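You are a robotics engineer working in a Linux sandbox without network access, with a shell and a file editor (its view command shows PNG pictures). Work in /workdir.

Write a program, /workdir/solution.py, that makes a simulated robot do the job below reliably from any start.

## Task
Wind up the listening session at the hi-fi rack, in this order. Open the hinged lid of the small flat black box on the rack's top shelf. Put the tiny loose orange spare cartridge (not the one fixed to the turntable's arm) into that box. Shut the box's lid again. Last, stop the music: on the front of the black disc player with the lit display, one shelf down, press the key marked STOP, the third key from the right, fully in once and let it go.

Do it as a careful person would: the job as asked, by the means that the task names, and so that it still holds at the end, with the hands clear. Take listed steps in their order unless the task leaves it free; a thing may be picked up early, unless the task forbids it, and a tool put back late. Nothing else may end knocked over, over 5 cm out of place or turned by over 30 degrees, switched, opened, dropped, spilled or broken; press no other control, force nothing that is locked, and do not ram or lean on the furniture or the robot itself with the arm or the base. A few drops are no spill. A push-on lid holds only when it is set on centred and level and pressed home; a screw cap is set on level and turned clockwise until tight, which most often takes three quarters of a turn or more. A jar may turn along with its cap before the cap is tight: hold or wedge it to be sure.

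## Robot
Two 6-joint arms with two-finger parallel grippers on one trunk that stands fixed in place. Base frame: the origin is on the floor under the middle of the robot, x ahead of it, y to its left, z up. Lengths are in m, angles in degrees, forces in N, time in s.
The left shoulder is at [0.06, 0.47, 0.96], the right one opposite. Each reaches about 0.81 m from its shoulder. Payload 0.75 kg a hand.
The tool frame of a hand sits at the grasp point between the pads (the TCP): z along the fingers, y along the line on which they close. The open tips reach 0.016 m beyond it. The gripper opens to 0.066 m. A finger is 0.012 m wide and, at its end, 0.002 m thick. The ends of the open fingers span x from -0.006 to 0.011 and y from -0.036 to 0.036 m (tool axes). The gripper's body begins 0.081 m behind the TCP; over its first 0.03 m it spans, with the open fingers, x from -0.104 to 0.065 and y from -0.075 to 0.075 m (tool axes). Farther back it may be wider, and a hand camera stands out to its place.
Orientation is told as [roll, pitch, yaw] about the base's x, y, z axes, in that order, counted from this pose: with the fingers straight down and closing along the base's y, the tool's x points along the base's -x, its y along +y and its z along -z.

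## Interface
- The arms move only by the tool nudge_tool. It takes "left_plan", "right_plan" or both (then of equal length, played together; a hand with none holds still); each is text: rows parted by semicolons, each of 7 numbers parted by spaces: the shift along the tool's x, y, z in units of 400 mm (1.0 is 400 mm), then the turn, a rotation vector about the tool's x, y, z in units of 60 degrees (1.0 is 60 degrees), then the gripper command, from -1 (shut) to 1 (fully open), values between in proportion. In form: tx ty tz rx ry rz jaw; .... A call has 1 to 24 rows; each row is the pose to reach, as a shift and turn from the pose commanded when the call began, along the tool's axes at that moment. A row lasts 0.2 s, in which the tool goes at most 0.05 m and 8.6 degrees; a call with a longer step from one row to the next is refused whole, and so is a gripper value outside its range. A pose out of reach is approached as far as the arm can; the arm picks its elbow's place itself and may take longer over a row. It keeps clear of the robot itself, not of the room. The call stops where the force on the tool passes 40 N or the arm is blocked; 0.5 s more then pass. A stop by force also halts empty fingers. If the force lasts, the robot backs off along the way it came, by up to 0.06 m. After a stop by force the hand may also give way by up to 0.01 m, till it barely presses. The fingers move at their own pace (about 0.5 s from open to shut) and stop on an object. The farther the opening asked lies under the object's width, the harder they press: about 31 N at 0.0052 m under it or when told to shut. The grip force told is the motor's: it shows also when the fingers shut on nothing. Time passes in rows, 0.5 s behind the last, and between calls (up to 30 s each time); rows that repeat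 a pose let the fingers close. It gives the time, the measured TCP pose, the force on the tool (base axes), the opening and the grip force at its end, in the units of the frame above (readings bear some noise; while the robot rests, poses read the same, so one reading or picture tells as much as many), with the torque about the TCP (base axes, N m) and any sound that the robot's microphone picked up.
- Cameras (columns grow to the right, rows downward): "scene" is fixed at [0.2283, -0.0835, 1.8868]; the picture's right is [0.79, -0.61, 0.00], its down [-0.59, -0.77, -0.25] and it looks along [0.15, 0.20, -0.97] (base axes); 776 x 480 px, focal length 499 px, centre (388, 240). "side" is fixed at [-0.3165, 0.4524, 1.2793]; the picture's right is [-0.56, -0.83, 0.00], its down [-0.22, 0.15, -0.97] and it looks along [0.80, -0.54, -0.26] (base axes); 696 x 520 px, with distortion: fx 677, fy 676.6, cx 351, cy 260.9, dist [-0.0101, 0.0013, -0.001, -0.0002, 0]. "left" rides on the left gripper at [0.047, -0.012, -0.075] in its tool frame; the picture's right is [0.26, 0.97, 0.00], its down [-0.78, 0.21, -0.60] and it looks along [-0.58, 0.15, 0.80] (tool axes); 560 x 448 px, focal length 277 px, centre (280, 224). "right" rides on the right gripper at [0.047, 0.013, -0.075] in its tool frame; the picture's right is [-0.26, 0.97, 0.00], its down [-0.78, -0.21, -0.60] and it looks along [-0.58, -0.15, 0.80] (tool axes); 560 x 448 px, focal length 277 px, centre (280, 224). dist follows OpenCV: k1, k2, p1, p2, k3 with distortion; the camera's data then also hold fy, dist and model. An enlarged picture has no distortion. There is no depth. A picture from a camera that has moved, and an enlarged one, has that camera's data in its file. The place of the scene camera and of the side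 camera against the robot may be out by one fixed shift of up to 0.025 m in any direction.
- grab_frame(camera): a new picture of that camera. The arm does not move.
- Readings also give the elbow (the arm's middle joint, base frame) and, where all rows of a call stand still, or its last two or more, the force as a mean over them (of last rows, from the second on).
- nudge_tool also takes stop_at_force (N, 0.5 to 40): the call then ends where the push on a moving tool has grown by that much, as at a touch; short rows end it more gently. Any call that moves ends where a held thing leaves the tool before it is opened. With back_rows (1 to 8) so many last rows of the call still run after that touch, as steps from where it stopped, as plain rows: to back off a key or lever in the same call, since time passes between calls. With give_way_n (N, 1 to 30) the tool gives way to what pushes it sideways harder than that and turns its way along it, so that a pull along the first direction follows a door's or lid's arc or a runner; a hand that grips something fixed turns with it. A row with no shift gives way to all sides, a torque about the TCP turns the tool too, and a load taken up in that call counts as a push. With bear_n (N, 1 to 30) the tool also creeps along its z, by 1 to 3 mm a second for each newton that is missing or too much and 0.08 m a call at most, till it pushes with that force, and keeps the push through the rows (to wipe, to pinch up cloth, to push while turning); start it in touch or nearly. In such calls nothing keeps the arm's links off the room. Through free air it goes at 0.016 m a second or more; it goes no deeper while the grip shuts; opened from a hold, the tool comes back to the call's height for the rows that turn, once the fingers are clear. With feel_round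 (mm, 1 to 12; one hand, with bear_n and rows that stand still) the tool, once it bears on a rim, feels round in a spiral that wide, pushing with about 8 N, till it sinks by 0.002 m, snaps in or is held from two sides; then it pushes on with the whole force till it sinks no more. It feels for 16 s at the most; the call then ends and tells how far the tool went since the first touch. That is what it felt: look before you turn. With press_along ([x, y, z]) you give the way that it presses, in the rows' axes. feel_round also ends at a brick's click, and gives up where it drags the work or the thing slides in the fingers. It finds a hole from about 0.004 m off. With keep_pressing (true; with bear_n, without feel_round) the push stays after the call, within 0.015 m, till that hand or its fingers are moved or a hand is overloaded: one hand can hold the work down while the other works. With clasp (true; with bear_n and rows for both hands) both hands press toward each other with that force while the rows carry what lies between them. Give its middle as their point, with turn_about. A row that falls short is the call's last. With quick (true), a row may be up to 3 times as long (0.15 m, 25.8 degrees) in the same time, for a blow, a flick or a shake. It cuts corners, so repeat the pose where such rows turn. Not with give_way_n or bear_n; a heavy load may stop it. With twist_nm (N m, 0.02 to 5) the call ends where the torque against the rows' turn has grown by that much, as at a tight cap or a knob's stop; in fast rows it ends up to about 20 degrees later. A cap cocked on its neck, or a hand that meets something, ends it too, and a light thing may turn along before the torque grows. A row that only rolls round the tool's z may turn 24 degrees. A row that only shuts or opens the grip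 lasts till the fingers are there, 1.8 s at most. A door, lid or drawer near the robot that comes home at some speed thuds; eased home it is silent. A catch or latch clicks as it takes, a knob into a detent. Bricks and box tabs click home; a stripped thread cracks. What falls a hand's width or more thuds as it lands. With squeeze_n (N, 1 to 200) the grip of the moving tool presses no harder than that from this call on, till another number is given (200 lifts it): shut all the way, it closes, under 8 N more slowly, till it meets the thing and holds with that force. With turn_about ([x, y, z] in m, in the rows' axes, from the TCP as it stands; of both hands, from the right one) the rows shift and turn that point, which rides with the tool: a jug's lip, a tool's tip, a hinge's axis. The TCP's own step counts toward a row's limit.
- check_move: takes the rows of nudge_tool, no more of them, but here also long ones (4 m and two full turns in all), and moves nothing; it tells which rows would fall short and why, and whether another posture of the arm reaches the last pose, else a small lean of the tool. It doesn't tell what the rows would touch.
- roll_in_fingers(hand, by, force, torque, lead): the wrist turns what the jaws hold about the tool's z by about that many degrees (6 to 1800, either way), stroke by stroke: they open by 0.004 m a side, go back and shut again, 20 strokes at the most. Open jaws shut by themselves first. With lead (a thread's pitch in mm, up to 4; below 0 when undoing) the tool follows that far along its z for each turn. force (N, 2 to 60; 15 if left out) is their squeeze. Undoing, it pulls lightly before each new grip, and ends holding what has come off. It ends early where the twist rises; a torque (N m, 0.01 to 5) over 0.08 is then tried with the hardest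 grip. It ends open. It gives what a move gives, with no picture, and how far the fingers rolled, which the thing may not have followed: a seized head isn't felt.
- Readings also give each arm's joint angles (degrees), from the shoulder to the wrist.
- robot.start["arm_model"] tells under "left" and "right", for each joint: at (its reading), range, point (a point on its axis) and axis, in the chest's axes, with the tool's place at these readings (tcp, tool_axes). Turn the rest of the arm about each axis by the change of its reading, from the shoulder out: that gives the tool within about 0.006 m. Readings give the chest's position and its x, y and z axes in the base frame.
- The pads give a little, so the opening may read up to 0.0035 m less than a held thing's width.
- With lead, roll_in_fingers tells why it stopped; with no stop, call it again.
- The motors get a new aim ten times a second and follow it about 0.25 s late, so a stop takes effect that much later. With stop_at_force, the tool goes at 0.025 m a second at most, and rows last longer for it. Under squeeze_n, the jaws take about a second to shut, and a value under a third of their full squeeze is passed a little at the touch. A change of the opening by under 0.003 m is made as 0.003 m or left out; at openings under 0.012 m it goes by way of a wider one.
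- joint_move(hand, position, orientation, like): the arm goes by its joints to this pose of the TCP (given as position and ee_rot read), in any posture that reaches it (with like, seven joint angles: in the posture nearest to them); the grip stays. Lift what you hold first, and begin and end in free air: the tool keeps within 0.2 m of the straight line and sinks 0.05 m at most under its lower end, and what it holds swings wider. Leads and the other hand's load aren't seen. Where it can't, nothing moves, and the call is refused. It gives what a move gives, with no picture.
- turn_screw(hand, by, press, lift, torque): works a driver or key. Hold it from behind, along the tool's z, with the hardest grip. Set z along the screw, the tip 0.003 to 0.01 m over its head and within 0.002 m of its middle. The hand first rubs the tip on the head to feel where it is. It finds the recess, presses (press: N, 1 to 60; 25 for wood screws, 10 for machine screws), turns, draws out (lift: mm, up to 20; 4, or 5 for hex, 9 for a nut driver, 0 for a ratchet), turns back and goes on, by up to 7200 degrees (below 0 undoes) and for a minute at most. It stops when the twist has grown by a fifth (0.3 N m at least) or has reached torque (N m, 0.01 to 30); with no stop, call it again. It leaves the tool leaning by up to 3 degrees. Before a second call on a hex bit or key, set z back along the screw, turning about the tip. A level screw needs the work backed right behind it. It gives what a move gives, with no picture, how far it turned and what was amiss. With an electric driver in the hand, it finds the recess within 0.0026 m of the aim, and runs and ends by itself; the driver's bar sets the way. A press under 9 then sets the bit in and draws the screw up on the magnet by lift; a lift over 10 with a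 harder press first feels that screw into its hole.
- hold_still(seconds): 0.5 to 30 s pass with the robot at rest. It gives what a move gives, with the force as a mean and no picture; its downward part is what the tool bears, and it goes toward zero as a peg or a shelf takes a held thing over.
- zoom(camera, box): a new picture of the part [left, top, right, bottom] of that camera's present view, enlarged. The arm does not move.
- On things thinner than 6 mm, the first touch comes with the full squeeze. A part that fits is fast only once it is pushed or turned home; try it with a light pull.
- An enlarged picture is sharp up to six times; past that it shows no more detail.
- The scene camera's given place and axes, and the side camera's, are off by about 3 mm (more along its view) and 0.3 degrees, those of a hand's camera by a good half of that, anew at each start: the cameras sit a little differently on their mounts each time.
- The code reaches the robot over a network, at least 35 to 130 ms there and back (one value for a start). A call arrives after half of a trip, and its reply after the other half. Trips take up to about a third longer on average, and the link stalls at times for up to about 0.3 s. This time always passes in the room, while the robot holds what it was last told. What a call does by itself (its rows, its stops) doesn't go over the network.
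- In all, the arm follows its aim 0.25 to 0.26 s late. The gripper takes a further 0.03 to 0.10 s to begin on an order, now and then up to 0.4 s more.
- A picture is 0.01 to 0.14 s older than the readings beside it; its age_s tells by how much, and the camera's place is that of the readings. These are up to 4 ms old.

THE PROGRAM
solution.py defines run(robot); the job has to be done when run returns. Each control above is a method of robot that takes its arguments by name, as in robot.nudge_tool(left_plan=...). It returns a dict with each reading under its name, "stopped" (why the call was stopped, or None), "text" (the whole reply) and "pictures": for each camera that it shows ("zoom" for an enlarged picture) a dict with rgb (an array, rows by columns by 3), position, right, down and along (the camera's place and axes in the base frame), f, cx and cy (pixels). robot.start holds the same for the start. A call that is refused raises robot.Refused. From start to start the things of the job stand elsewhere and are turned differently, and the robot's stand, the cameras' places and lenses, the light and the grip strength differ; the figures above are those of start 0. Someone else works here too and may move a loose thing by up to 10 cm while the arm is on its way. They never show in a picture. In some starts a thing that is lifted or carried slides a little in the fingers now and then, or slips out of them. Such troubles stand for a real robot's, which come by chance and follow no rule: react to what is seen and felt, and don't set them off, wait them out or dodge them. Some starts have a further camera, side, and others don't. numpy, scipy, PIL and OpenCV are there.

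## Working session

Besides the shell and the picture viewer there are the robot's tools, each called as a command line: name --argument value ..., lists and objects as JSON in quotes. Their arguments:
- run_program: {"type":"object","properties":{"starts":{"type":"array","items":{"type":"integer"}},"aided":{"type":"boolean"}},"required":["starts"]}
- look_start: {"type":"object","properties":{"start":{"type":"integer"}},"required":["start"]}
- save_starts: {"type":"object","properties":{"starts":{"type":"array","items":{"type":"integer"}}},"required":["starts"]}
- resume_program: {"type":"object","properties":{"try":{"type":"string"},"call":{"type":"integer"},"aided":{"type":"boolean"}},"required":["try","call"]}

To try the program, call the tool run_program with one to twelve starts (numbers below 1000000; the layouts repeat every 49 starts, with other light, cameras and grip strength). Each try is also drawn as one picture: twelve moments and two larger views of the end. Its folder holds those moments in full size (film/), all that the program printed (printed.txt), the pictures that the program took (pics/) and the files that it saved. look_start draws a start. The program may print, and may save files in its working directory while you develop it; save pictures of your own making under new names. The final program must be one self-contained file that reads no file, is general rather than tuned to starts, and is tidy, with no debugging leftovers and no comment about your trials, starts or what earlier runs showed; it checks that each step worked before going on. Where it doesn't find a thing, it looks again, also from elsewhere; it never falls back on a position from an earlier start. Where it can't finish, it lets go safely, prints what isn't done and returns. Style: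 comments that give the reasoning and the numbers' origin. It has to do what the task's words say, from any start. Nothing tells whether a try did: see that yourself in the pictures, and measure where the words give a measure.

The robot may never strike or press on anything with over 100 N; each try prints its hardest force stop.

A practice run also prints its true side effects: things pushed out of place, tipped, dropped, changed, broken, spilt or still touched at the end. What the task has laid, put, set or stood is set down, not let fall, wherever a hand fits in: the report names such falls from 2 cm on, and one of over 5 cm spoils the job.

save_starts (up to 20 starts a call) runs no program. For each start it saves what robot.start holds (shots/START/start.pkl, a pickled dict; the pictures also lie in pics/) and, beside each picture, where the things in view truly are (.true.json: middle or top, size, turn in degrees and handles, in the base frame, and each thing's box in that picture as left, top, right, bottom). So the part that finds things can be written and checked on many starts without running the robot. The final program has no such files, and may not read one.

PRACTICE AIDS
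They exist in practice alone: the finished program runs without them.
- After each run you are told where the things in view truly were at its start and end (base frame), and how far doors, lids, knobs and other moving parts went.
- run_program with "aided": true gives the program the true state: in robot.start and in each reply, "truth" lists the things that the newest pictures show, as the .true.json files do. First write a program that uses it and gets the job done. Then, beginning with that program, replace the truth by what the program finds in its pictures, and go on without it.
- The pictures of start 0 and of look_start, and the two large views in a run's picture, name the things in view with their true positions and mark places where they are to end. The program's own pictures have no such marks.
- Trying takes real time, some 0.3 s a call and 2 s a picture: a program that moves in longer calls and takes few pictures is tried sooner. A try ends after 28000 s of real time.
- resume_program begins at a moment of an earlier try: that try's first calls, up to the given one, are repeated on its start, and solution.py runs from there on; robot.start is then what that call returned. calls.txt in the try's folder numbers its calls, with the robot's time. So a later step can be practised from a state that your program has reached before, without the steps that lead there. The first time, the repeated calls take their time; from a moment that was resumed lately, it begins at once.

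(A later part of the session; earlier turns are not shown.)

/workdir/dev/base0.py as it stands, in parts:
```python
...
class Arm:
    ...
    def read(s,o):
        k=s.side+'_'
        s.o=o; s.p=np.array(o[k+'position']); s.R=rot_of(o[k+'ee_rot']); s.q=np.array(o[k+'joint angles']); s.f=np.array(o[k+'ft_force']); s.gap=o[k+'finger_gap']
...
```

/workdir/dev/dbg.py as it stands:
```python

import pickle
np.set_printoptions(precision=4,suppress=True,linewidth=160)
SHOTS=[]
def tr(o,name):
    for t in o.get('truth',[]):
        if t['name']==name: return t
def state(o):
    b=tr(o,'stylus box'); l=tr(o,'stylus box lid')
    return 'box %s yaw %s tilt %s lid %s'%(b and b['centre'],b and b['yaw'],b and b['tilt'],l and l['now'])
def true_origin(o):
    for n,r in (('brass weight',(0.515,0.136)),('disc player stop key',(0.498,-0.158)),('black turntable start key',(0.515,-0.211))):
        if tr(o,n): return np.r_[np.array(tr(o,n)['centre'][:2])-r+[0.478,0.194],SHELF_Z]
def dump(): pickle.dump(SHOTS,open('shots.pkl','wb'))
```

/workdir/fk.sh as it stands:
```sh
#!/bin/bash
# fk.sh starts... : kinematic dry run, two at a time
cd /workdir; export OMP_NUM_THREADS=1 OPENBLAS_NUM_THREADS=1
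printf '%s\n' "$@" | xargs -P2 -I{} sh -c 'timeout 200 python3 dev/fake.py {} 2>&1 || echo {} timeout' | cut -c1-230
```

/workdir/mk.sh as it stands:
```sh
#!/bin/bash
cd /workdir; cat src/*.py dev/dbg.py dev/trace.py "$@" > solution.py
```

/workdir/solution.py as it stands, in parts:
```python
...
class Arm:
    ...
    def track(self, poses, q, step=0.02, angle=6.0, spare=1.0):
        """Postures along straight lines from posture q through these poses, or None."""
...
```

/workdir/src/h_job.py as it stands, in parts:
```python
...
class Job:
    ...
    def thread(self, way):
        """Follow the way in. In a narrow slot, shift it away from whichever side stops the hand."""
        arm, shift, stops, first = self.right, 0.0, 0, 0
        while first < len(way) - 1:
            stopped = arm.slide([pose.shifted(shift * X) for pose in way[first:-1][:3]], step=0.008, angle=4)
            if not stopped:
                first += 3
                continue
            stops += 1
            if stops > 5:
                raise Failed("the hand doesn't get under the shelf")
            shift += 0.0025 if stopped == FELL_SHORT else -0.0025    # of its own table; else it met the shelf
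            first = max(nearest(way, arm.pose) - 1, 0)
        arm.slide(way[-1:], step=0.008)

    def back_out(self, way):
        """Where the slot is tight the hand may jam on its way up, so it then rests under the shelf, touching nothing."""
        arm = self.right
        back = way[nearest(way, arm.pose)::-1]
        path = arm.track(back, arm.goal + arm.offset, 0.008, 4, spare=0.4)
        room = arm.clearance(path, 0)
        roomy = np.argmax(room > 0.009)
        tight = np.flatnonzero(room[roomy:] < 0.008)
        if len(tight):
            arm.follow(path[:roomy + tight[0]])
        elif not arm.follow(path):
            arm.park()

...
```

```bash
cd /workdir && cat src/d_view.py src/e_survey.py src/f_box.py src/g_things.py
```

```text
# ---------------------------------------------------------------- pictures

class View:
    """A picture with its camera; that of a hand camera is placed in the rack's frame."""

    def __init__(self, picture, arm=None):
        self.rgb = picture["rgb"]
        self.log = np.log(self.rgb.astype(np.float32) + 12)    # evens out light and shade on black
        self.f, self.centre = picture["f"], np.array([picture["cx"], picture["cy"]])
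        axes = nearest_rotation(np.array([picture["right"], picture["down"], picture["along"]]).T)
        self.camera = Pose(axes, picture["position"])
        self.free = np.ones(self.rgb.shape[:2], np.uint8)
        if arm:
            self.joints = arm.joints
            self.mount = arm.read.inv() @ self.camera
            for side in (-1, 1):
                rail = [[x, side * y, -0.066] for x in (-0.03, 0.014) for y in (arm.gap / 2, 0.075)]
                outline = self.pixels(arm.read @ np.vstack([finger_points(side, arm.gap), rail]))
                cv2.fillConvexPoly(self.free, cv2.convexHull(np.clip(outline, -5e3, 5e3).astype(np.int32)), 0)
            self.free = cv2.erode(self.free, np.ones((9, 9), np.uint8))
            self.camera = arm.pose @ self.mount
            self.lines = self.segments()

    def pixels(self, points):
        local = self.camera.inv() @ points
        return self.centre + self.f * local[..., :2] / np.maximum(local[..., 2:], 1e-3)

    def local_rays(self, pixels):
        pixels = np.asarray(pixels, float)
        rays = np.concatenate([(pixels - self.centre) / self.f, np.ones(pixels.shape[:-1] + (1,))], -1)
        return rays / np.linalg.norm(rays, axis=-1, keepdims=True)

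    def on_plane(self, pixels, value, axis=2):
        """Where the rays of these pixels meet the plane on which that coordinate has this value."""
        rays = self.local_rays(pixels) @ self.camera.R.T
        return self.camera.p + rays * (value - self.camera.p[axis]) / rays[..., axis:axis + 1]

    def sample(self, image, pixels):
        at = (np.asarray(pixels) - 0.5).astype(np.float32)
        return cv2.remap(image, at[..., 0], at[..., 1], cv2.INTER_LINEAR, borderMode=cv2.BORDER_REPLICATE)

    def shows(self, pixels):
        """Which of these pixels lie in the picture and not behind a finger."""
        at = np.clip(np.floor(pixels), -1, self.free.shape[::-1]).astype(int) + 1
        return np.pad(self.free, 1)[at[..., 1], at[..., 0]] > 0

    def segments(self):
        """Straight edges of 25 px or more, as the rays of their two ends in the camera's frame."""
        grey = (255 * (cv2.cvtColor(self.rgb, cv2.COLOR_RGB2GRAY) / 255) ** 0.5).astype(np.uint8)
        found = cv2.createLineSegmentDetector(cv2.LSD_REFINE_STD, 0.8, 0.7, 0.8).detect(grey)[0]
        ends = np.zeros((0, 2, 2)) if found is None else found.reshape(-1, 2, 2) + 0.6
        along = ends[:, :1] + np.linspace(0, 1, 7)[:, None] * (ends[:, 1:] - ends[:, :1])
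        long = np.linalg.norm(ends[:, 1] - ends[:, 0], axis=1) >= 25
        return self.local_rays(ends[long & (self.shows(along).mean(1) > 0.8)])


# ---------------------------------------------------------------- calibrating an arm against the room
# The joints read some degrees off, which puts the fingers centimetres off. Nearly all straight
# edges in the room run along x, y or z, so the offsets are those that make them do so in the pictures.

OFFSET_SPREAD = np.radians([1, 0.6, 0.6, 2.5, 2.5, 4])    # how far each joint tends to be off

# Edges of the turntable: the axis that it runs along, then the other two coordinates.
RACK_EDGES = [(0, 0, 0.080), (0, 0, 0.033), (0, -0.0075, COVER_Z), (0, -0.472, COVER_Z),
              (1, 0, 0.080), (1, 0.0015, 0.033), (1, 0.0105, COVER_Z), (1, 0.0395, 0.008)]


def slant(lines):
    """Angle of each line (the rays of its two ends) from each axis, how well it shows, and the line's length."""
    middle = lines.sum(1) / np.linalg.norm(lines.sum(1), axis=1, keepdims=True)
    half = (lines[:, 1] - lines[:, 0]) / 2
    normals, length = np.cross(middle[:, None], np.eye(3)), np.linalg.norm(half, axis=1)
    clear = np.linalg.norm(normals, axis=2)    # small where the axis points at the camera
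    return (normals @ half[:, :, None])[..., 0] / (clear * length[:, None]), clear, length


def calibrate(arm, reach):
    """Fit the joint offsets to all of the arm's pictures, then seek the rack within reach of its place."""
    views = arm.views
    owner = np.concatenate([np.full(len(view.lines), i) for i, view in enumerate(views)])
    in_tool = np.concatenate([view.lines @ view.mount.R.T for view in views])
    joints, each = np.array([view.joints for view in views]), np.arange(len(owner))

    def lines(offset):
        return in_tool @ np.swapaxes(arm.kin.chain(joints + offset)[0], 1, 2)[owner]

    for tolerance in np.repeat(np.radians([4, 2, 1, 0.5, 0.3]), 3):
        angles, clear, length = slant(lines(arm.offset))
        axis = (np.abs(angles) + (clear < 0.25)).argmin(1)
        spread = np.hypot(tolerance, 0.25 / views[0].f / length)    # a line's ends are good to 0.25 px
        miss = np.abs(angles[each, axis]) / spread
        weight = 0.8 / spread / (1 + (miss / 1.5) ** 2)
        arm.offset = least_squares(lambda x: np.r_[slant(lines(x))[0][each, axis] * weight, x / OFFSET_SPREAD],
                                   arm.offset, x_scale=OFFSET_SPREAD, max_nfev=3).x

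    # Each line votes for the shifts of the rack that lay one of the turntable's edges on it.
    eyes = np.array([(arm.pose_at(view.joints + arm.offset) @ view.mount).p for view in views])[owner]
    rays = lines(arm.offset).sum(1)
    across, up = np.arange(-reach, reach, 0.0005), np.arange(-0.01, 0.01, 0.0005)
    votes = np.zeros((2, len(across), len(up))) - 0.2 * (across[:, None] / reach) ** 2    # in doubt, stay
    for along, place, height in RACK_EDGES:
        other, use = 1 - along, (axis == along) & (miss < 2)
        flat = rays[use] / np.hypot(rays[use, other], rays[use, 2])[:, None]
        du, dz = place - eyes[use, other], height - eyes[use, 2]
        depth = du * flat[:, other] + dz * flat[:, 2]
        met = eyes[use, along] + depth * flat[:, along]
        on_it = (depth > 0) & (np.abs(met - (0.2, -0.24)[along]) < 0.25)
        off = (du + across[:, None, None]) * flat[:, 2] - (dz + up[:, None]) * flat[:, other]
        votes[other] += np.exp(-0.5 * (off / 0.001) ** 2) @ (np.minimum(length[use], 0.2) * on_it)
    level = votes.max(1).sum(0).argmax()
    arm.origin = arm.origin + [*across[votes[:, :, level].argmax(1)], up[level]]
    for view in views:
        view.camera = arm.pose_at(view.joints + arm.offset) @ view.mount
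    return votes[:, :, level].max(1).min()


def find_rack(view):
    """Rough origin of the rack from the scene camera, by the yellow label on the black record."""
    label = np.array([0.219, -0.187, 0.110])    # in the rack's frame; it is 0.1 m across
    x, y = np.meshgrid(np.arange(0.2, 1.1, 0.004), np.arange(-0.5, 0.5, 0.004))
    pixels = view.pixels(np.stack([x, y, 0 * x + SHELF_Z + label[2]], -1))
    red, green, blue = np.moveaxis(view.sample(view.log, pixels), -1, 0)
    u, v = np.mgrid[-25:26, -25:26] * 0.004
    radius, sector = np.hypot(u, v), np.floor(np.arctan2(u, v) / np.pi * 4) % 8

    def yellow_over(part):
        return cv2.filter2D(np.minimum(red, green) * 1.5 - blue, -1, np.float32(part) / part.sum())

    ring = np.sort([yellow_over((radius > 0.058) & (radius < 0.1) & (sector == i)) for i in range(8)], 0)
    _, score, _, (column, row) = cv2.minMaxLoc(yellow_over(radius < 0.045) - ring[-2])
    if score < 0.7:    # the label scores 0.9 or more, patches of floor 0.55 at most
        return None
    return np.array([x[row, column] - label[0], y[row, column] - label[1], SHELF_Z])


# ---------------------------------------------------------------- finding the box
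# The box's frame has its origin under the middle of its floor and x toward the hinge.

BOX_LONG, BOX_WIDE, RIM_Z, LID_Z = 0.120, 0.074, 0.026, 0.034
WALL = 0.004        # thickness of its walls and floor
LID_LONG = 0.122    # it stands 2 mm over the front wall
HINGE = np.array([BOX_LONG / 2, 0, RIM_Z])


def bitmap(text):
    return np.array([np.unpackbits(np.frombuffer(bytes.fromhex(row), np.uint8)) for row in text.split()], np.float32)


# "spare stylus" as printed on the middle of the lid, 0.5 mm a pixel. It reads toward the hinge.
LABEL = bitmap("""
    00000000000000000000000c000000 00000000000000000000000c000000 0000000000000000000c000c000000
    0000000100000000000c000c000000 07f1ff0fe1f8fc007f3fc0ec60c3f0 0e39e39c71f9c700e39ce0cc60c638
    0c01c19c31c18300c19c60cc60ce18 0e01c18031c38300e01c718c60ce00 0f81c183f1838300781c318c60c780
    03f1c18ff183ff803f1c318c60c3f0 0079c19c31830000079c1b0c60c078 0019c19831838000019c1b0c60c018
    0819c19831838000c19c1f0c61c018 0c19e3987981c700c19c0e0c61ce18 0ff1ff1fddc0fe007f0f0e0c7fc7f8
    01c1cc071c8038001e060c041c03e0 0001c0000000000000000c00000000 0001c0000000000000001c00000000
    0001c0000000000000007800000000 0001c0000000000000007000000000""")


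def blur(image, sigma):
    return cv2.GaussianBlur(image, (0, 0), sigma)


def flat_patch(view, frame, width, height, pitch):
    """The picture as seen square onto the xy plane of a frame, and where it is shown."""
    u, v = np.meshgrid(np.arange(width) - (width - 1) / 2, (height - 1) / 2 - np.arange(height))
    pixels = view.pixels(frame @ (np.stack([u, v, 0 * u], -1) * pitch))
    return view.sample(view.log[..., :2].mean(-1), pixels), view.shows(pixels)


def unshaded(image, shown):
    """An image less its broad shading, such as the sheen on a lid."""
    shown = np.float32(shown)
    return (image - blur(image * shown, 10) / (blur(shown, 10) + 1e-6)) * shown


def fit_print(view, pattern, frame, pitch):
    """Match a line of print that lies about at this frame.

    Gives the correlation, the better frame, and how far the print is stretched or slanted,
    which it is if it lies in another plane. Its height tells nothing, as blur adds to that.
    """
    pattern = np.pad(pattern, 12)
    height, width = pattern.shape
    image, shown = flat_patch(view, frame, width + 60, height + 36, pitch)
    if shown[18:-18, 30:-30].mean() < 0.7:
        return 0, frame, 1
    image, pattern = unshaded(image, shown), unshaded(pattern, np.ones_like(pattern))
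    soft = max(0.8, 0.6 * np.linalg.norm(frame.p - view.camera.p) / view.f / pitch)    # the camera's own blur
    warp = np.float32([[1, 0, 30], [0, 1, 18]])
    try:
        for sigma in (3, 1.5, 0.5):
            score, warp = cv2.findTransformECC(blur(pattern, np.hypot(sigma, soft)), blur(image, sigma), warp,
                                               cv2.MOTION_AFFINE, (3, 40, 1e-4), shown.astype(np.uint8), 1)
    except cv2.error:
        return 0, frame, 1
    along, across, _ = warp.T
    u, v = warp @ [(width - 1) / 2, (height - 1) / 2, 1] - [(width + 59) / 2, (height + 35) / 2]
    better = frame @ Pose(yawed(np.degrees(np.arctan2(-along[1], along[0]))), [u * pitch, -v * pitch, 0])
    return score, better, np.hypot(np.linalg.norm(along) - 1, along @ across)


def find_label(view, plane, radius):
    """The best match of the label in the xy plane of a frame, within this radius of its origin; as fit_print."""
    size = int(2000 * radius) + 84
    image, shown = flat_patch(view, plane, size, size, 0.001)
    image = cv2.morphologyEx(blur(image, 1), cv2.MORPH_TOPHAT, np.ones((15, 15), np.uint8)) * shown
    label = blur(cv2.resize(np.pad(LABEL, ((74, 74), (24, 24))), (84, 84), interpolation=cv2.INTER_AREA), 1.3)
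    window = np.pad(np.ones((32, 76), np.float32), ((26, 26), (4, 4)))
    guesses = []
    for angle in range(0, 180, 6):    # this blurred, it looks the same from both ends
        spin = cv2.getRotationMatrix2D((41.5, 41.5), angle, 1)
        pattern, mask = (cv2.warpAffine(part, spin, (84, 84)) for part in (label, window))
        pattern = (pattern - (pattern * mask).sum() / mask.sum()) * mask
        match, total, squares = (cv2.matchTemplate(a, b, cv2.TM_CCORR)
                                 for a, b in ((image, pattern), (image, mask), (image * image, mask)))
        match /= np.sqrt(np.maximum(squares - total ** 2 / mask.sum(), 0) + mask.sum() * 1e-4)
        _, score, _, (u, v) = cv2.minMaxLoc(match)
        guesses.append((score, angle, np.array([u - size / 2 + 42, size / 2 - 42 - v, 0]) * 0.001))
    fits = [fit_print(view, LABEL, plane @ Pose(yawed(angle + end), place), 0.0005)
            for _, angle, place in sorted(guesses, key=lambda guess: -guess[0])[:5] for end in (0, 180)]
    return max(fits, key=lambda fit: fit[0])


def find_box(view, near, radius, lids=(0,)):
    """The box by its label, within a radius of a pose, and which of these angles its lid has; None if it isn't seen."""
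    found = []
    for lid in lids:
        label = lid_frame(lid) @ Pose(np.eye(3), [-BOX_LONG / 2, 0, LID_Z - RIM_Z])
        score, frame, strain = find_label(view, near @ label, radius)
        box = frame @ label.inv()
        if score > 0.77 and strain < 0.12:    # the label scores 0.85 or more, other things 0.66 at most
            found.append((strain, Pose(yawed(box.yaw), box.p * [1, 1, 0]), lid))
    return min(found, key=lambda fit: fit[0])[1:] if found else None


def lid_frame(angle):
    """The lid in the box's frame, opened by this angle; its origin is on the hinge."""
    return Pose(turn(Y * np.radians(angle)), HINGE)


def outline(corners, pitch=0.008):
    """Points along a chain of straight edges, and the direction of the edge at each."""
    points, ways = [], []
    for a, b in zip(np.array(corners[:-1]), np.array(corners[1:])):
        count = int(np.linalg.norm(b - a) / pitch)
        points += list(a + (b - a) * ((np.arange(count) + 0.5) / count)[:, None])
        ways += [(b - a) / np.linalg.norm(b - a)] * count
    return np.array([points, ways])


def three_sides(back, front, half, z):
    return outline([(back, half, z), (front, half, z), (front, -half, z), (back, -half, z)])


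RIM_EDGES = np.hstack([three_sides(BOX_LONG / 2, inset - BOX_LONG / 2, BOX_WIDE / 2 - inset, RIM_Z)
                       for inset in (0, WALL)])
LID_EDGES = [three_sides(-0.03, -LID_LONG, BOX_WIDE / 2, z) for z in (0, LID_Z - RIM_Z)]


def edge_fit(view, edges, R, p, sigma):
    """How well these edges lie on edges of the picture, from -1 to 1, for each pose (R[i], p[i])."""
    grey = blur(view.log.mean(-1), sigma)
    slope = np.dstack(np.gradient(grey)[::-1]) * sigma
    points, ways = (part @ np.swapaxes(R, -1, -2) for part in edges)
    points = points + p[:, None]
    pixels = view.pixels(points)
    along = view.pixels(points + 0.001 * ways) - pixels
    along /= np.linalg.norm(along, axis=-1, keepdims=True)
    slope = np.vstack([view.sample(slope, pixels[i:i + 30000]) for i in range(0, len(p), 30000)])
    whole, lengthwise = (slope ** 2).sum(-1), (slope * along).sum(-1) ** 2
    fit = (whole - 3 * lengthwise) / (whole + 0.02 ** 2)    # steps under some 5 % in brightness count little
    return (np.maximum(fit, -0.5) * view.shows(pixels)).mean(1)


def find_open_box(view, near, reach):
    """The open box by its rim, within this reach along x of a pose; None if it isn't seen."""
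    best = np.array([*near.p[:2], near.yaw])
    for spans, steps, sigma in (((reach, 0.02, 12), (0.002, 0.002, 3), 1.5), ((0.002, 0.002, 2), (5e-4, 5e-4, 0.5), 1)):
        grid = np.meshgrid(*[np.arange(-span, span + step / 2, step) for span, step in zip(spans, steps)])
        tried = best + np.stack(grid, -1).reshape(-1, 3)
        R = Rotation.from_euler("z", tried[:, 2:], degrees=True).as_matrix()
        fit = edge_fit(view, RIM_EDGES, R, tried * [1, 1, 0], sigma)
        best = tried[fit.argmax()]
    view.fit = fit.max()
    return Pose(yawed(best[2]), best * [1, 1, 0]) if fit.max() > 0.3 else None


def lid_angle(view, box):
    """How far the lid of this box stands open, by the face of it that the camera sees; 0 if nothing fits."""
    angles = np.arange(6, 106.0)    # under 6 degrees its edges can't be told from the rim's
    lids = [box @ lid_frame(angle) for angle in angles]
    R, p = np.array([lid.R for lid in lids]), np.array([lid.p for lid in lids])
    inner, outer = (edge_fit(view, edges, R, p, 2) for edges in LID_EDGES)
    side = np.array([(lid.inv() @ view.camera.p)[2] - 0.004 for lid in lids])
    fit = np.where(side < 0, inner, outer) * (np.abs(side) > 0.025)    # edge on, it would fit any one line
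    view.lid = np.r_[np.zeros(6), fit]
    return angles[fit.argmax()] if fit.max() > 0.35 else 0


# ---------------------------------------------------------------- finding the cartridge

CARTRIDGE = np.array([0.024, 0.016, 0.015])    # its orange body; a gold stub adds 4 mm at one end
CORNERS = np.array([[x, y, z] for x in (-0.5, 0.5) for y in (-0.5, 0.5) for z in (-0.5, 0.5)])


def orange_blobs(view):
    """Outlines of the deep orange patches (red is about 4 times green), which wood and brass are not."""
    red, green, _ = np.moveaxis(blur(view.rgb.astype(np.float32), 0.7), -1, 0)
    orange = cv2.morphologyEx(red - 2.1 * green, cv2.MORPH_CLOSE, np.ones((3, 3), np.uint8))
    count, labels, stats, _ = cv2.connectedComponentsWithStats(np.uint8((orange > 15) & (orange > 0.15 * red)))
    for i in range(1, count):
        if 25 < stats[i, cv2.CC_STAT_AREA] < 12000:
            rows, columns = np.nonzero((labels == i) & (orange > 0.4 * np.median(orange[labels == i])))
            yield cv2.convexHull(np.c_[columns, rows].astype(np.int32))[:, 0] + 0.5


def fit_cartridge(view, blob, floor):
    """The pose of a block on this floor whose silhouette is the blob, and the misfit (m)."""
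    spokes = np.array([np.cos(np.arange(24) * np.pi / 12), np.sin(np.arange(24) * np.pi / 12)])
    extent = (blob @ spokes).max(0) + 0.2
    middle = view.on_plane((blob.min(0) + blob.max(0)) / 2, floor + CARTRIDGE[2] / 2)
    scale = np.linalg.norm(middle - view.camera.p) / view.f

    def misfit(x):    # edges are good to 1 px, the camera's height to 2 mm
        block = Pose(yawed(x[3]), middle + x[:3] * 0.001) @ (CORNERS * (CARTRIDGE - 0.001))    # less its rounding
        return np.r_[(view.pixels(block) @ spokes).max(0) - extent, x[2] / 2]

    fit = min((least_squares(misfit, [0, 0, 0, yaw], x_scale=[1, 1, 1, 5], loss="soft_l1", f_scale=0.7, max_nfev=20)
               for yaw in (0, 45, 90, 135)), key=lambda fit: fit.cost)
    return Pose(yawed(fit.x[3]), middle + fit.x[:3] * 0.001), np.abs(fit.fun).mean() * scale + abs(fit.x[2]) * 1e-4


def find_cartridge(view, floor=0.0):
    """The cartridge where it lies in the open on the top shelf, or None.

    The one on the tone arm, the curtains and the floor drop out: their rays don't end on the bare shelf.
    """
    fits = []
    for blob in orange_blobs(view):
        x, y, _ = place = view.on_plane(blob.mean(0), floor + CARTRIDGE[2] / 2)
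        ahead = (view.camera.inv() @ place)[2] > 0.03
        on_shelf = shelf_front(y) - 0.01 < x < 0.4 and SHELF_RIGHT < y < SHELF_LEFT + 0.02
        if ahead and on_shelf and (x < 0.03 or not -0.48 < y < 0) and view.shows(blob + 3 * np.sign(blob - blob.mean(0))).all():
            fits.append(fit_cartridge(view, blob, floor))
    pose, misfit = min(fits, key=lambda fit: fit[1], default=(None, 1))
    view.fits = fits
    return pose if misfit < 0.0013 else None


# ---------------------------------------------------------------- finding the key

PANEL = np.array([[0, 0, -1], [-1, 0, 0], [0, 1, 0]])    # axes of the player's front as one reads it
STOP_KEY = np.array([0.018, -0.354, -0.185])             # the middle of its face, in the rack's frame

# "STOP" as printed on it, 0.4 mm a pixel.
STOP_WORD = bitmap("""
    00000000000000 07f1ffc3f83fe0 1ffbffeffe3ff8 1ffdffcfff3ff8 1e383e1e1f3c7c 1e001c1e0f3c3c
    1fc01c1c07bc7c 0ff81c3c07bff8 03fc1c3c07bff8 007c1c1c073ff0 081c1c1e0f3f80 3c3c1c1f1f3c00
    1ffc1c0ffe3c00 1ff81c07fc3c00 07f01801f83800 00000000000000""")


def find_stop_key(view):
    """The middle of the key that is marked STOP, or None."""
    pattern, frame, pitch = 1 + np.pad(STOP_WORD, ((6, 6), (4, 4))), Pose(PANEL, STOP_KEY), 0.0004
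    image = blur(flat_patch(view, frame, 164, 88, pitch)[0], 1)    # 20 mm to either side, 12 mm up and down
    _, _, _, (u, v) = cv2.minMaxLoc(cv2.matchTemplate(image, blur(pattern, 1.5), cv2.TM_CCOEFF_NORMED))
    _, frame, _ = fit_print(view, pattern, frame @ Pose(np.eye(3), np.array([u - 50, 30 - v, 0]) * pitch), pitch)
    word, shown = flat_patch(view, frame, *STOP_WORD.shape[::-1], pitch)    # all keys have that outline
    score = np.corrcoef(word.ravel(), blur(STOP_WORD, 0.8).ravel())[0, 1]
    view.fit = score
    return frame.p if score > 0.7 and shown.mean() > 0.7 else None
```

```bash
cd /workdir && cat dev/full.py dev/fake.py dev/trace.py dev/resume.py dev/p7.py; ./mk.sh dev/full.py; time ./fk.sh 5 18 21 2 7 0 3 6
```

```text
_run=run
def _wrap(name):
    f=getattr(Job,name)
    def g(J,*a,**k):
        t=_time.process_time(); log('>>',name,*[round(x,3) for x in a if isinstance(x,(int,float))]); r=f(J,*a,**k)
        log('<<',name,r if isinstance(r,(bool,np.bool_,float,np.ndarray)) else '','box',J.box and (J.box.p*1000).round(),J.box and round(J.box.yaw),'lid',J.lid,'cart',J.cartridge and ((J.cartridge.p*1000).round(),round(J.cartridge.yaw)),'cpu %.1f'%(_time.process_time()-t)); return r
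    setattr(Job,name,g)
for _n in 'open_lid crack_lid get_under_lid lower_lid press_key seek_key raise_lid look_into_box shut_lid press_lid put_box_back seek_cartridge stow_cartridge pick carry press_stop hover_over_box plan_relay seek_box'.split(): _wrap(_n)
def run(robot):
    begin(robot)
    try: _run(robot)
    finally: dump()
import sys; sys.path.insert(0,'/workdir')
import numpy as np, time
from lib_dev import start, truth
class Fake:
    """kinematic stand-in: goes exactly where it is told"""
    class Refused(Exception): pass
    def __init__(s,n,G):
        s.start=start(n); s.start['truth']=list(truth(n).values()); s.G=G; s.o={k:v for k,v in s.start.items() if k!='pictures'}; s.o['stopped']=None; s.o['text']='heard: click'; s.K={a:G['Kinematics'](s.start,a) for a in('left','right')}; s.rows=0
    def put(s,side,P):
        G=s.G; K=s.K[side]; q=K.solve(P,np.radians(s.o[side+'_joint angles'])[K.used]); a=np.zeros(7); a[K.used]=np.degrees(q)
        s.o=dict(s.o); s.o.update({side+'_position':P.p,side+'_ee_rot':G['Rotation'].from_matrix(P.R@G['FINGERS_DOWN']).as_euler('xyz',degrees=True),side+'_joint angles':a})
    def get(s,side): G=s.G; return G['Pose'](G['Rotation'].from_euler('xyz',s.o[side+'_ee_rot'],degrees=True).as_matrix()@G['FINGERS_DOWN'],s.o[side+'_position'])
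    def joint_move(s,hand,position,orientation,like):
        G=s.G; s.put(hand,G['Pose'](G['Rotation'].from_euler('xyz',orientation,degrees=True).as_matrix()@G['FINGERS_DOWN'],position)); return s.o
    def nudge_tool(s,left_plan=None,right_plan=None,**kw):
        G=s.G; side='left' if left_plan else 'right'; P0=s.get(side)
        for r in (left_plan or right_plan).split(';'):
            r=np.array(r.split(),float); s.put(side,P0@G['Pose'](G['turn'](np.radians(r[3:6]*60)),r[:3]*.4)); s.rows+=1
        s.o[side+'_finger_gap']=(r[6]+1)*.033
        return s.o
    def grab_frame(s,camera): return dict(s.o,pictures=s.start['pictures'])
    def zoom(s,**k): return s.o
def setup(n,d=None,cart=None):
    import os; os.chdir('/tmp')
    G={}; exec(compile(open('/workdir/solution.py').read(),'solution.py','exec'),G); G['SAG']*=0; G['FRICTION']*=0; G['dump']=lambda:0
    from lib_dev import rack_d
    f=Fake(n,G); O0=np.r_[rack_d(n)+[.478,.194],.886]; O=O0 if d is None else np.r_[np.add(d,[.478,.194]),.886]; T=truth(n); b=T.get('stylus box'); c=T['spare cartridge']
    P,yw=G['Pose'],G['yawed']; S={'lid':0,'cart':cart(G) if cart else P(yw(c['yaw']+90),np.array(c['centre'])-O0),'room':(1,''),'notes':[]}; J=G['Job']; A=G['Arm']
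    G['calibrate']=lambda *a:1; G['find_rack']=lambda v:O; A.look=lambda A:S.update(A=A) or 1
    J.feel_lid=lambda J,h:0
    init=J.__init__
    def i2(j,r): init(j,r); S['J']=j; j.right.views=[1]
    J.__init__=i2
    G['find_box']=lambda v,*a,**k:None if S['J'].lid else (S['J'].box or P(yw(b['yaw']+90),np.array(b['centre'])-O0-[0,0,.013]),0)
    G['find_open_box']=lambda v,near,*a:near; G['lid_angle']=lambda v,b:S['J'].lid
    G['find_cartridge']=lambda v:S['cart']; G['holds_cartridge']=lambda *a:True; G['find_stop_key']=lambda v:G['STOP_KEY']
    cl,gu=J.crack_lid,J.get_under_lid; J.crack_lid=lambda *a:(cl(*a),.12)[1]; J.get_under_lid=lambda *a:(gu(*a),True)[1]
    sj=A.set_jaw
    def sj2(a,g,**k):
        r=sj(a,g,**k)
        if g==0: a.gap=.02; f.hold=True; z=a.pose.R[:,2]; S['notes'].append('%s h%d d%d'%(a.side[0],np.degrees(np.arctan2(z[1],z[0])),np.degrees(np.arcsin(-z[2]))+.5))
        elif getattr(f,'hold',0): f.hold=False; z=a.pose.R[:,2]; h=np.degrees(np.arctan2(z[1],z[0])); S['cart']=P(yw(h),a.pose@G['TIPS']); S['notes'].append('->y%.2f h%d'%(S['cart'].p[1],h))
        return r
    A.set_jaw=sj2
    fo=A.follow
    def fo2(a,path,**k):
        c=a.clearance(np.array(path),fingers=False,ignore=['loose']).min() if a.origin.any() else 1
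        if c<S['room'][0]: S['room']=(c,G['_who']())
        r=fo(a,path,**k)
        if getattr(f,'hold',0): a.gap=.02
        return r
    A.follow=fo2
    return G,f,S,O
if __name__=='__main__':
    for n in map(int,sys.argv[1:]):
        t=time.time(); G,f,S,O=setup(n); c=S['cart']; G['print']=lambda *a,**k:print(*a,**k) if k else S['notes'].append(a[0][:60])
        try: G['run'](f)
        except Exception as e:
            import traceback; print('   ',[(x.name,x.lineno) for x in traceback.extract_tb(e.__traceback__)][2:],repr(e))
        print(n,(O[:2]-[.478,.194]).round(2),'cart %.2f %d'%(c.p[1],c.yaw),'rows',f.rows,'room %d %s'%(S['room'][0]*1000,S['room'][1]),*S['notes'],'%.0fs'%(time.time()-t),flush=True)

import sys as _sys, time as _time
_LOG=open('trace.txt','w'); LAST={}; MOVES=[]
def log(*a): print(*a,file=_LOG,flush=True)
def true_state(A):
    o=A.reply; b=tr(o,'stylus box'); l=tr(o,'stylus box lid'); c=tr(o,'spare cartridge'); O=LAST.get('origin'); s=''
    if O is None: return s
    mm=lambda v:' '.join('%d'%x for x in np.round((np.array(v)-O)*1000))
    if b: s+='box %s y%d t%d'%(mm(b['centre']),wrap(b['yaw']+90),b['tilt'])
    if l: s+=' lid %.1f'%l['now']
    k=tr(o,'disc player stop key')
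    if k and k['now']>1e-4: s+=' KEY %.1f'%(k['now']*1000)
    if c: s+=' | c %s y%d t%d'%(mm(c['centre']),c['yaw'],c['tilt'])
    return s
def _who():
    f=_sys._getframe(2)
    while f and not isinstance(f.f_locals.get('self'),Job) and f.f_code.co_name not in('run','probe'): f=f.f_back
    return '%s:%d'%(f.f_code.co_name[:12],f.f_lineno) if f else '?'
_send=Arm.send
def _tsend(A,rows,**k):
    j0=A.joints; c0=A.commanded; r=_send(A,rows,**k); P=A.pose; z=P.R[:,2]
    aims=[]; q=j0
    for row in [c0]+rows:
        q2=A.kin.solve(row,q); q=q if q2 is None else q2; aims.append(q)
    MOVES.append((A.side,_who(),j0,np.array(aims),A.joints,r))
    log('%-16s %s n%-2d t%.0f tip %s h%d d%d g%d f %s | %s%s'%(_who(),A.side[0],len(rows),A.reply['clock'],' '.join('%d'%v for v in np.round(P@[0.002,0,TIP_Z]*1000)),np.degrees(np.arctan2(z[1],z[0])),np.degrees(np.arcsin(-z[2])),A.gap*1000,' '.join('%d'%v for v in A.reply[A.side+'_ft_force']),true_state(A),' STOP '+r[:70] if r else ''),' '.join(l for l in A.reply['text'].split('\n') if l and not l.startswith(('left_','right_','chest','clock','stopped','left joints','right joints')))[:160])
    return r
Arm.send=_tsend
_look=Arm.look
def _tlook(A):
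    o=A.robot.grab_frame(camera=A.side); A.views.append(View(o['pictures'][A.side],A)); o=dict(o,side=A.side,joints=A.joints,gap=A.gap,who=_who(),offset=A.offset,origin=A.origin); A.views[-1].o=o; SHOTS.append(o)
    return A.views[-1]
Arm.look=_tlook
_cal=calibrate
def calibrate(A,reach):
    r=_cal(A,reach); log('CAL',A.side,len(A.views),np.degrees(A.offset).round(2),None if LAST.get('origin') is None else ((A.origin-LAST['origin'])*1000).round(1),r); return r
def begin(robot):
    SHOTS.append(dict(robot.start)); LAST['origin']=true_origin(robot.start)
    if LAST['origin'] is None and robot.start.get('truth'): LAST['origin']=true_origin(robot.grab_frame(camera='right'))
    SHOTS[0]['origin']=LAST['origin']
def side_shot(robot,X,r=0.1,cam='side'):
    if cam not in robot.start['pictures']: return
    v=View(robot.start['pictures'][cam]); X=np.array(X)+LAST['origin']; u,w=v.pixels(X); k=v.f*r/np.linalg.norm(X-v.camera.p); H,W=v.rgb.shape[:2]
    b=[max(0,int(u-k*1.3)),max(0,int(w-k)),min(W,int(u+k*1.3)),min(H,int(w+k))]
    if b[2]-b[0]>20 and b[3]-b[1]>20: robot.zoom(camera=cam,box=b)
def dump(): pickle.dump(SHOTS,open('shots.pkl','wb')); pickle.dump(MOVES,open('moves.pkl','wb'))
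def tbox(A):
    b=tr(A.reply,'stylus box'); return Pose(yawed(b['yaw']+90),np.r_[b['centre'][:2],SHELF_Z]-LAST['origin'])

def resumed(robot,run,shot=-1):
    """A Job that goes on from a resumed moment, with the calibration of that run."""
    S=pickle.load(open(f'/workdir/runs/{run}/shots.pkl','rb')); SHOTS.append(S[0]); LAST['origin']=S[0]['origin']
    now=dict(robot.start); robot.start['arm_model']=S[0]['arm_model']
    for k in('chest position','chest axes'): robot.start[k]=S[0][k]
    cmd=Arm.command; Arm.command=lambda A,p: (setattr(A,'goal',A.kin.solve(p,np.radians([0,-10,80,0,90,0]))))
    J=Job(robot); Arm.command=cmd
    for A in (J.left,J.right):
        O=[o for o in S[1:] if o['side']==A.side and np.any(o['offset'])]
        if O: A.offset,A.origin=O[shot]['offset'],O[shot]['origin']
        A.jaw=A.gap
        A.command(A.kin.pose(A.joints+A.sag(A.joints))); log('resync',A.side,np.degrees(A.joints).round(1),true_state(A))
    return J

ALL=["shelf","pillars","turntable's feet","plinth","cover","player","fir cones on it","left speaker","right speaker","robot's table"]
def run(robot):
    try:
        J=resumed(robot,'034_start18'); A=J.right; A.jaw=0; way=J.plan_to_key(); log(len(way),way[0].p)
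        i=int(np.argmin([A.pose.apart(w)[0] for w in way]))
        for w in way[i:-2]:
            r=A.slide([w],step=0.008,angle=4)
            log('   want',(w@TIPS*1000).round(),*['%s %.1f/%.1f'%(n[:7],A.clearance(A.q,0,[m for m in ALL if m!=n])*1000,A.clearance(A.goal+A.offset,0,[m for m in ALL if m!=n])*1000) for n in('shelf',"robot's table",'plinth')],np.degrees(A.joints-A.goal).round(1))
            if 'leant' in A.reply['text']: robot.zoom(camera='scene',box=[330,170,530,330])
    finally: dump()
5 [-0.15  0.05] cart -0.27 0 rows 1156 room -8 leave_key:1297 l h0 d45 ->y0.08 h-20 Done. 15s
18 [-0.15 -0.05] cart -0.32 -69 rows 1173 room -8 leave_key:1297 l h-44 d36 ->y0.08 h-20 Done. 16s
2 [-0.1 -0.1] cart -0.27 0 rows 1242 room -2 leave_key:1297 l h-24 d36 ->y0.08 h-30 Done. 11s
21 [-0.15 -0.05] cart -0.32 -76 rows 1196 room -8 leave_key:1297 l h-52 d20 ->y0.08 h-29 Done. 17s
7 [-0.1 -0.1] cart -0.27 0 rows 1192 room -2 leave_key:1297 l h-23 d36 ->y0.08 h-30 Done. 11s
0 [0. 0.] cart -0.32 -73 rows 1191 room 10 carry:1222 l h-48 d20 ->y0.08 h-20 Done. 10s
3 [0.   0.05] cart -0.32 104 rows 1147 room 10 stroke:943 l h-1 d45 ->y0.08 h-20 Done. 10s
6 [0.05 0.05] cart -0.31 91 rows 1179 room 16 stroke:943 l h-7 d45 ->y0.08 h-19 Done. 10s
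real	0m52.646s
user	1m36.596s
sys	0m3.795s
```

```bash
cd /workdir && python3 - <<'E'
import re
p='src/h_job.py'; s=open(p).read()
s=s.replace("arm, shift, stops, first = self.right, 0.0, 0, 0\n","arm, stops, first = self.right, 0, 0\n        shift = -0.002    # the robot keeps clear of its own table, but not of the shelf\n")
s=s.replace("""        path = arm.track(back, arm.goal + arm.offset, 0.008, 4, spare=0.4)
        room""","""        path = arm.track(back, arm.goal + arm.offset, 0.008, 4, spare=0.2)
        if path is None:
            return
        room""")
open(p,'w').write(s)
E
./mk.sh dev/full.py; python3 -c "import ast;ast.parse(open('/workdir/solution.py').read())"
```

```text
(no output)
```

run_program --starts '[5,18,21,7]' --aided true

```text
start 5: the program ran to its end; ended at 360 s after 177 calls; force stops 5, the hardest at 42 N; side effects: cone was pushed out of place; cd player stop is still touched; picture: runs/038_start5/film.png
truly, at the start (base frame, m): stylus box lid middle [0.388, 0.315, 0.916], turned to -0.0 degrees (shut 0.0, open 105.0); spare cartridge middle [0.307, -0.03, 0.893], turned -90.0 degrees; stylus box middle [0.389, 0.315, 0.899], turned -83.0 degrees; disc player stop key middle [0.348, -0.108, 0.701], slid to -0.0 (shut 0.0, open 0.002); brass weight middle [0.365, 0.186, 0.986], turned -90.0 degrees; fir cone middle [0.401, -0.728, 0.967], turned -96.0 degrees; black turntable start key middle [0.365, -0.161, 0.98], slid to -0.0 (shut 0.0, open 0.002); black turntable speed key middle [0.365, -0.121, 0.98], slid to -0.0 (shut 0.0, open 0.002); record middle [0.54, 0.054, 0.995], turned -90.0 degrees; black turntable platter middle [0.54, 0.054, 0.981], turned to -0.0 degrees (shut 0.0, open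 360.0); fir cone middle [0.349, -0.855, 0.965], turned 76.0 degrees; black turntable cue lever middle [0.582, -0.176, 0.985], turned to -0.0 degrees (shut 0.0, open 50.0)
truly, at the end (base frame, m): stylus box lid middle [0.397, 0.308, 0.916], turned to -0.0 degrees (shut 0.0, open 105.0); spare cartridge middle [0.385, 0.315, 0.899], turned -10.0 degrees; stylus box middle [0.398, 0.309, 0.899], turned -80.0 degrees; disc player stop key middle [0.349, -0.108, 0.701], slid to 0.0015 (shut 0.0, open 0.002); disc player pause key middle [0.348, -0.07, 0.701], slid to -0.0 (shut 0.0, open 0.002); disc player back key middle [0.348, -0.148, 0.701], slid to -0.0 (shut 0.0, open 0.002); disc player play key middle [0.348, -0.03, 0.701], slid to -0.0 (shut 0.0, open 0.002); disc player next key middle [0.348, -0.184, 0.701], slid to -0.0 (shut 0.0, open 0.002); fir cone middle [0.4, -0.09, 0.789], turned -88.0 degrees; disc player open key middle [0.348, 0.02, 0.701], slid to -0.0 (shut 0.0, open 0.002); red ornament middle [0.35, -0.249, 0.649], turned -90.0 degrees; disc player middle [0.525, 0.0, 0.698], turned -90.0 degrees; black turntable speed key middle [0.365, -0.121, 0.98], slid to -0.0 (shut 0.0, open 0.002); black turntable start key middle [0.365, -0.161, 0.98], slid to -0.0 (shut 0.0, open 0.002); black turntable middle [0.527, 0.004, 0.952], turned -90.0 degrees; audio converter middle [0.475, -0.002, 0.439], turned -90.0 degrees
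truly, parts that move: stylus box lid turns from 0 (shut) to 105 (open) degrees: -0 at the start, -0 to 90 on the way, -0 at the end; disc player stop key slides from 0 (shut) to 2 (open) mm: -0 at the start, -0 to 2 on the way, 1.5 at the end; black turntable start key slides from 0 (shut) to 2 (open) mm: -0 at the start, -0 to -0 on the way, -0 at the end; black turntable speed key slides from 0 (shut) to 2 (open) mm: -0 at the start, -0 to -0 on the way, -0 at the end; black turntable platter turns from 0 (shut) to 360 (open) degrees: -0 at the start, -0 to -0 on the way, 0 at the end; black turntable cue lever turns from 0 (shut) to 50 (open) degrees: -0 at the start, -0 to -0 on the way, -0 at the end; turntable lid turns from 0 (shut) to 75 (open) degrees: -0 at the start, -0 to -0 on the way, -0 at the end; disc player open key slides from 0 (shut) to 2 (open) mm: -0 at the start, -0 to -0 on the way, -0 at the end
Done.

start 18: the program ran to its end; ended at 424 s after 199 calls; force stops 1, the hardest at 40 N; side effects: none; picture: runs/038_start18/film.png
truly, at the start (base frame, m): stylus box lid middle [0.329, 0.195, 0.916], turned to -0.0 degrees (shut 0.0, open 105.0); spare cartridge middle [0.304, -0.178, 0.893], turned -159.0 degrees; stylus box middle [0.33, 0.195, 0.899], turned -90.0 degrees; disc player stop key middle [0.348, -0.208, 0.701], slid to -0.0 (shut 0.0, open 0.002); brass weight middle [0.365, 0.086, 0.986], turned -90.0 degrees; black turntable speed key middle [0.365, -0.221, 0.98], slid to -0.0 (shut 0.0, open 0.002); black turntable start key middle [0.365, -0.261, 0.98], slid to -0.0 (shut 0.0, open 0.002); turntable lid middle [0.521, -0.096, 1.028], turned to -0.0 degrees (shut 0.0, open 75.0); record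 middle [0.54, -0.046, 0.995], turned -90.0 degrees; black turntable platter middle [0.54, -0.046, 0.981], turned to -0.0 degrees (shut 0.0, open 360.0); black turntable middle [0.527, -0.096, 0.952], turned -90.0 degrees; fir cone middle [0.39, -0.015, 0.791], turned -86.0 degrees; fir cone middle [0.4, -0.19, 0.789], turned -88.0 degrees; black turntable cue lever middle [0.582, -0.276, 0.985], turned to -0.0 degrees (shut 0.0, open 50.0); black turntable arm tube middle [0.636, -0.246, 1.022], turned to -0.1 degrees (shut 0.0, open 14.0); black turntable tonearm middle [0.643, -0.246, 1.016], turned to -0.0 degrees (shut 0.0, open 51.0)
truly, at the end (base frame, m): stylus box lid middle [0.356, 0.206, 0.916], turned to -0.0 degrees (shut 0.0, open 105.0); spare cartridge middle [0.347, 0.22, 0.899], turned -27.0 degrees; stylus box middle [0.357, 0.206, 0.899], turned -89.0 degrees; disc player stop key middle [0.348, -0.208, 0.701], slid to -0.0 (shut 0.0, open 0.002); disc player open key middle [0.348, -0.08, 0.701], slid to -0.0 (shut 0.0, open 0.002); disc player play key middle [0.348, -0.13, 0.701], slid to -0.0 (shut 0.0, open 0.002); disc player pause key middle [0.348, -0.17, 0.701], slid to -0.0 (shut 0.0, open 0.002); fir cone middle [0.39, -0.015, 0.791], turned -86.0 degrees; fir cone middle [0.4, -0.19, 0.789], turned -88.0 degrees; disc player back key middle [0.348, -0.248, 0.701], slid to -0.0 (shut 0.0, open 0.002); disc tray middle [0.441, 0.025, 0.726], slid to 0.0 (shut 0.0, open 0.15); disc player next key middle [0.348, -0.284, 0.701], slid to -0.0 (shut 0.0, open 0.002); disc player power key middle [0.348, 0.085, 0.675], slid to -0.0 (shut 0.0, open 0.002); disc player middle [0.525, -0.1, 0.698], turned -90.0 degrees; red ornament middle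 [0.35, -0.349, 0.649], turned -90.0 degrees; black turntable speed key middle [0.365, -0.221, 0.98], slid to -0.0 (shut 0.0, open 0.002)
truly, parts that move: stylus box lid turns from 0 (shut) to 105 (open) degrees: -0 at the start, -0 to 90.1 on the way, -0 at the end; disc player stop key slides from 0 (shut) to 2 (open) mm: -0 at the start, -0 to 2 on the way, -0 at the end; black turntable speed key slides from 0 (shut) to 2 (open) mm: -0 at the start, -0 to -0 on the way, -0 at the end; black turntable start key slides from 0 (shut) to 2 (open) mm: -0 at the start, -0 to -0 on the way, -0 at the end; turntable lid turns from 0 (shut) to 75 (open) degrees: -0 at the start, -0 to -0 on the way, -0 at the end; black turntable platter turns from 0 (shut) to 360 (open) degrees: -0 at the start, -0 to -0 on the way, 0 at the end; black turntable cue lever turns from 0 (shut) to 50 (open) degrees: -0 at the start, -0 to -0 on the way, -0 at the end; black turntable arm tube turns from 0 (shut) to 14 (open) degrees: -0.1 at the start, -0.1 to -0.1 on the way, -0.1 at the end
Done.

start 21: the program ran to its end; ended at 389 s after 178 calls; force stops 0; side effects: none; picture: runs/038_start21/film.png
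truly, at the start (base frame, m): stylus box lid middle [0.329, 0.195, 0.916], turned to -0.0 degrees (shut 0.0, open 105.0); spare cartridge middle [0.304, -0.172, 0.893], turned -166.0 degrees; stylus box middle [0.33, 0.195, 0.899], turned -90.0 degrees; brass weight middle [0.365, 0.086, 0.986], turned -90.0 degrees; black turntable start key middle [0.365, -0.261, 0.98], slid to -0.0 (shut 0.0, open 0.002); black turntable speed key middle [0.365, -0.221, 0.98], slid to -0.0 (shut 0.0, open 0.002); black turntable cue lever middle [0.582, -0.276, 0.985], turned to -0.0 degrees (shut 0.0, open 50.0); record middle [0.54, -0.046, 0.995], turned -90.0 degrees; black turntable platter middle [0.54, -0.046, 0.981], turned to -0.0 degrees (shut 0.0, open 360.0); turntable lid middle [0.521, -0.096, 1.028], turned to -0.0 degrees (shut 0.0, open 75.0); fir cone middle [0.401, -0.828, 0.967], turned -96.0 degrees; fir cone middle [0.39, -0.015, 0.791], turned -86.0 degrees; black turntable arm tube middle [0.636, -0.246, 1.022], turned to -0.1 degrees (shut 0.0, open 14.0); black turntable tonearm middle [0.643, -0.246, 1.016], turned to -0.0 degrees (shut 0.0, open 51.0); black turntable middle [0.527, -0.096, 0.952], turned -90.0 degrees
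truly, at the end (base frame, m): stylus box lid middle [0.333, 0.197, 0.916], turned to -0.0 degrees (shut 0.0, open 105.0); spare cartridge middle [0.307, 0.194, 0.899], turned -34.0 degrees; stylus box middle [0.334, 0.197, 0.899], turned -92.0 degrees; disc player open key middle [0.348, -0.08, 0.701], slid to -0.0 (shut 0.0, open 0.002); disc player play key middle [0.348, -0.13, 0.701], slid to -0.0 (shut 0.0, open 0.002); disc player pause key middle [0.348, -0.17, 0.701], slid to -0.0 (shut 0.0, open 0.002); fir cone middle [0.39, -0.015, 0.791], turned -86.0 degrees; fir cone middle [0.4, -0.19, 0.789], turned -88.0 degrees; fir cone middle [0.445, -0.088, 0.79], turned -93.0 degrees; disc tray middle [0.441, 0.025, 0.726], slid to 0.0 (shut 0.0, open 0.15); disc player middle [0.525, -0.1, 0.698], turned -90.0 degrees; black turntable speed key middle [0.365, -0.221, 0.98], slid to -0.0 (shut 0.0, open 0.002); black turntable middle [0.527, -0.096, 0.952], turned -90.0 degrees; black turntable start key middle [0.365, -0.261, 0.98], slid to -0.0 (shut 0.0, open 0.002); audio converter middle [0.475, -0.102, 0.439], turned -90.0 degrees; brass weight middle [0.365, 0.086, 0.986], turned -90.0 degrees
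truly, parts that move: stylus box lid turns from 0 (shut) to 105 (open) degrees: -0 at the start, -0 to 90 on the way, -0 at the end; black turntable start key slides from 0 (shut) to 2 (open) mm: -0 at the start, -0 to -0 on the way, -0 at the end; black turntable speed key slides from 0 (shut) to 2 (open) mm: -0 at the start, -0 to -0 on the way, -0 at the end; black turntable cue lever turns from 0 (shut) to 50 (open) degrees: -0 at the start, -0 to -0 on the way, -0 at the end; black turntable platter turns from 0 (shut) to 360 (open) degrees: -0 at the start, -0 to -0 on the way, 0 at the end; turntable lid turns from 0 (shut) to 75 (open) degrees: -0 at the start, -0 to -0 on the way, -0 at the end; black turntable arm tube turns from 0 (shut) to 14 (open) degrees: -0.1 at the start, -0.1 to -0.1 on the way, -0.1 at the end; black turntable tonearm turns from 0 (shut) to 51 (open) degrees: -0 at the start, -0 to -0 on the way, 0 at the end
Done.

start 7: the program ran to its end; ended at 343 s after 170 calls; force stops 6, the hardest at 59 N; side effects: cone was pushed out of place; cd player stop is still touched; picture: runs/038_start7/film.png
truly, at the start (base frame, m): stylus box lid middle [0.41, 0.159, 0.916], turned to -0.0 degrees (shut 0.0, open 105.0); spare cartridge middle [0.357, -0.18, 0.893], turned -90.0 degrees; stylus box middle [0.411, 0.159, 0.899], turned -103.0 degrees; disc player stop key middle [0.398, -0.258, 0.701], slid to -0.0 (shut 0.0, open 0.002); brass weight middle [0.415, 0.036, 0.986], turned -90.0 degrees; black turntable speed key middle [0.415, -0.271, 0.98], slid to -0.0 (shut 0.0, open 0.002); black turntable start key middle [0.415, -0.311, 0.98], slid to -0.0 (shut 0.0, open 0.002); turntable lid middle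 [0.571, -0.146, 1.028], turned to -0.0 degrees (shut 0.0, open 75.0); record middle [0.59, -0.096, 0.995], turned -90.0 degrees; black turntable platter middle [0.59, -0.096, 0.981], turned to -0.0 degrees (shut 0.0, open 360.0); black turntable middle [0.577, -0.146, 0.952], turned -90.0 degrees; fir cone middle [0.44, -0.065, 0.791], turned -86.0 degrees; fir cone middle [0.45, -0.24, 0.789], turned -88.0 degrees; black turntable cue lever middle [0.632, -0.326, 0.985], turned to -0.0 degrees (shut 0.0, open 50.0)
truly, at the end (base frame, m): stylus box lid middle [0.405, 0.163, 0.916], turned to -0.0 degrees (shut 0.0, open 105.0); spare cartridge middle [0.403, 0.176, 0.899], turned -53.0 degrees; stylus box middle [0.406, 0.162, 0.899], turned -111.0 degrees; disc player stop key middle [0.398, -0.258, 0.701], slid to -0.0 (shut 0.0, open 0.002); disc player back key middle [0.398, -0.298, 0.701], slid to -0.0 (shut 0.0, open 0.002); disc player pause key middle [0.398, -0.22, 0.701], slid to -0.0 (shut 0.0, open 0.002); disc player next key middle [0.398, -0.334, 0.701], slid to -0.0 (shut 0.0, open 0.002); disc player play key middle [0.398, -0.18, 0.701], slid to -0.0 (shut 0.0, open 0.002); fir cone middle [0.45, -0.24, 0.789], turned -88.0 degrees; disc player open key middle [0.398, -0.13, 0.701], slid to -0.0 (shut 0.0, open 0.002); red ornament middle [0.4, -0.399, 0.649], turned -90.0 degrees; disc player middle [0.575, -0.15, 0.698], turned -90.0 degrees; fir cone middle [0.441, -0.065, 0.791], turned -87.0 degrees; disc tray middle [0.491, -0.025, 0.726], slid to 0.0 (shut 0.0, open 0.15); black turntable speed key middle [0.415, -0.271, 0.98], slid to -0.0 (shut 0.0, open 0.002); black turntable start key middle [0.415, -0.311, 0.98], slid to -0.0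 (shut 0.0, open 0.002)
truly, parts that move: stylus box lid turns from 0 (shut) to 105 (open) degrees: -0 at the start, -0 to 90.1 on the way, -0 at the end; disc player stop key slides from 0 (shut) to 2 (open) mm: -0 at the start, -0 to 2 on the way, -0 at the end; black turntable speed key slides from 0 (shut) to 2 (open) mm: -0 at the start, -0 to -0 on the way, -0 at the end; black turntable start key slides from 0 (shut) to 2 (open) mm: -0 at the start, -0 to -0 on the way, -0 at the end; turntable lid turns from 0 (shut) to 75 (open) degrees: -0 at the start, -0 to -0 on the way, -0 at the end; black turntable platter turns from 0 (shut) to 360 (open) degrees: -0 at the start, -0 to -0 on the way, 0 at the end; black turntable cue lever turns from 0 (shut) to 50 (open) degrees: -0 at the start, -0 to -0 on the way, -0 at the end; disc tray slides from 0 (shut) to 150 (open) mm: 0 at the start, 0 to 0 on the way, 0 at the end
Done.
```

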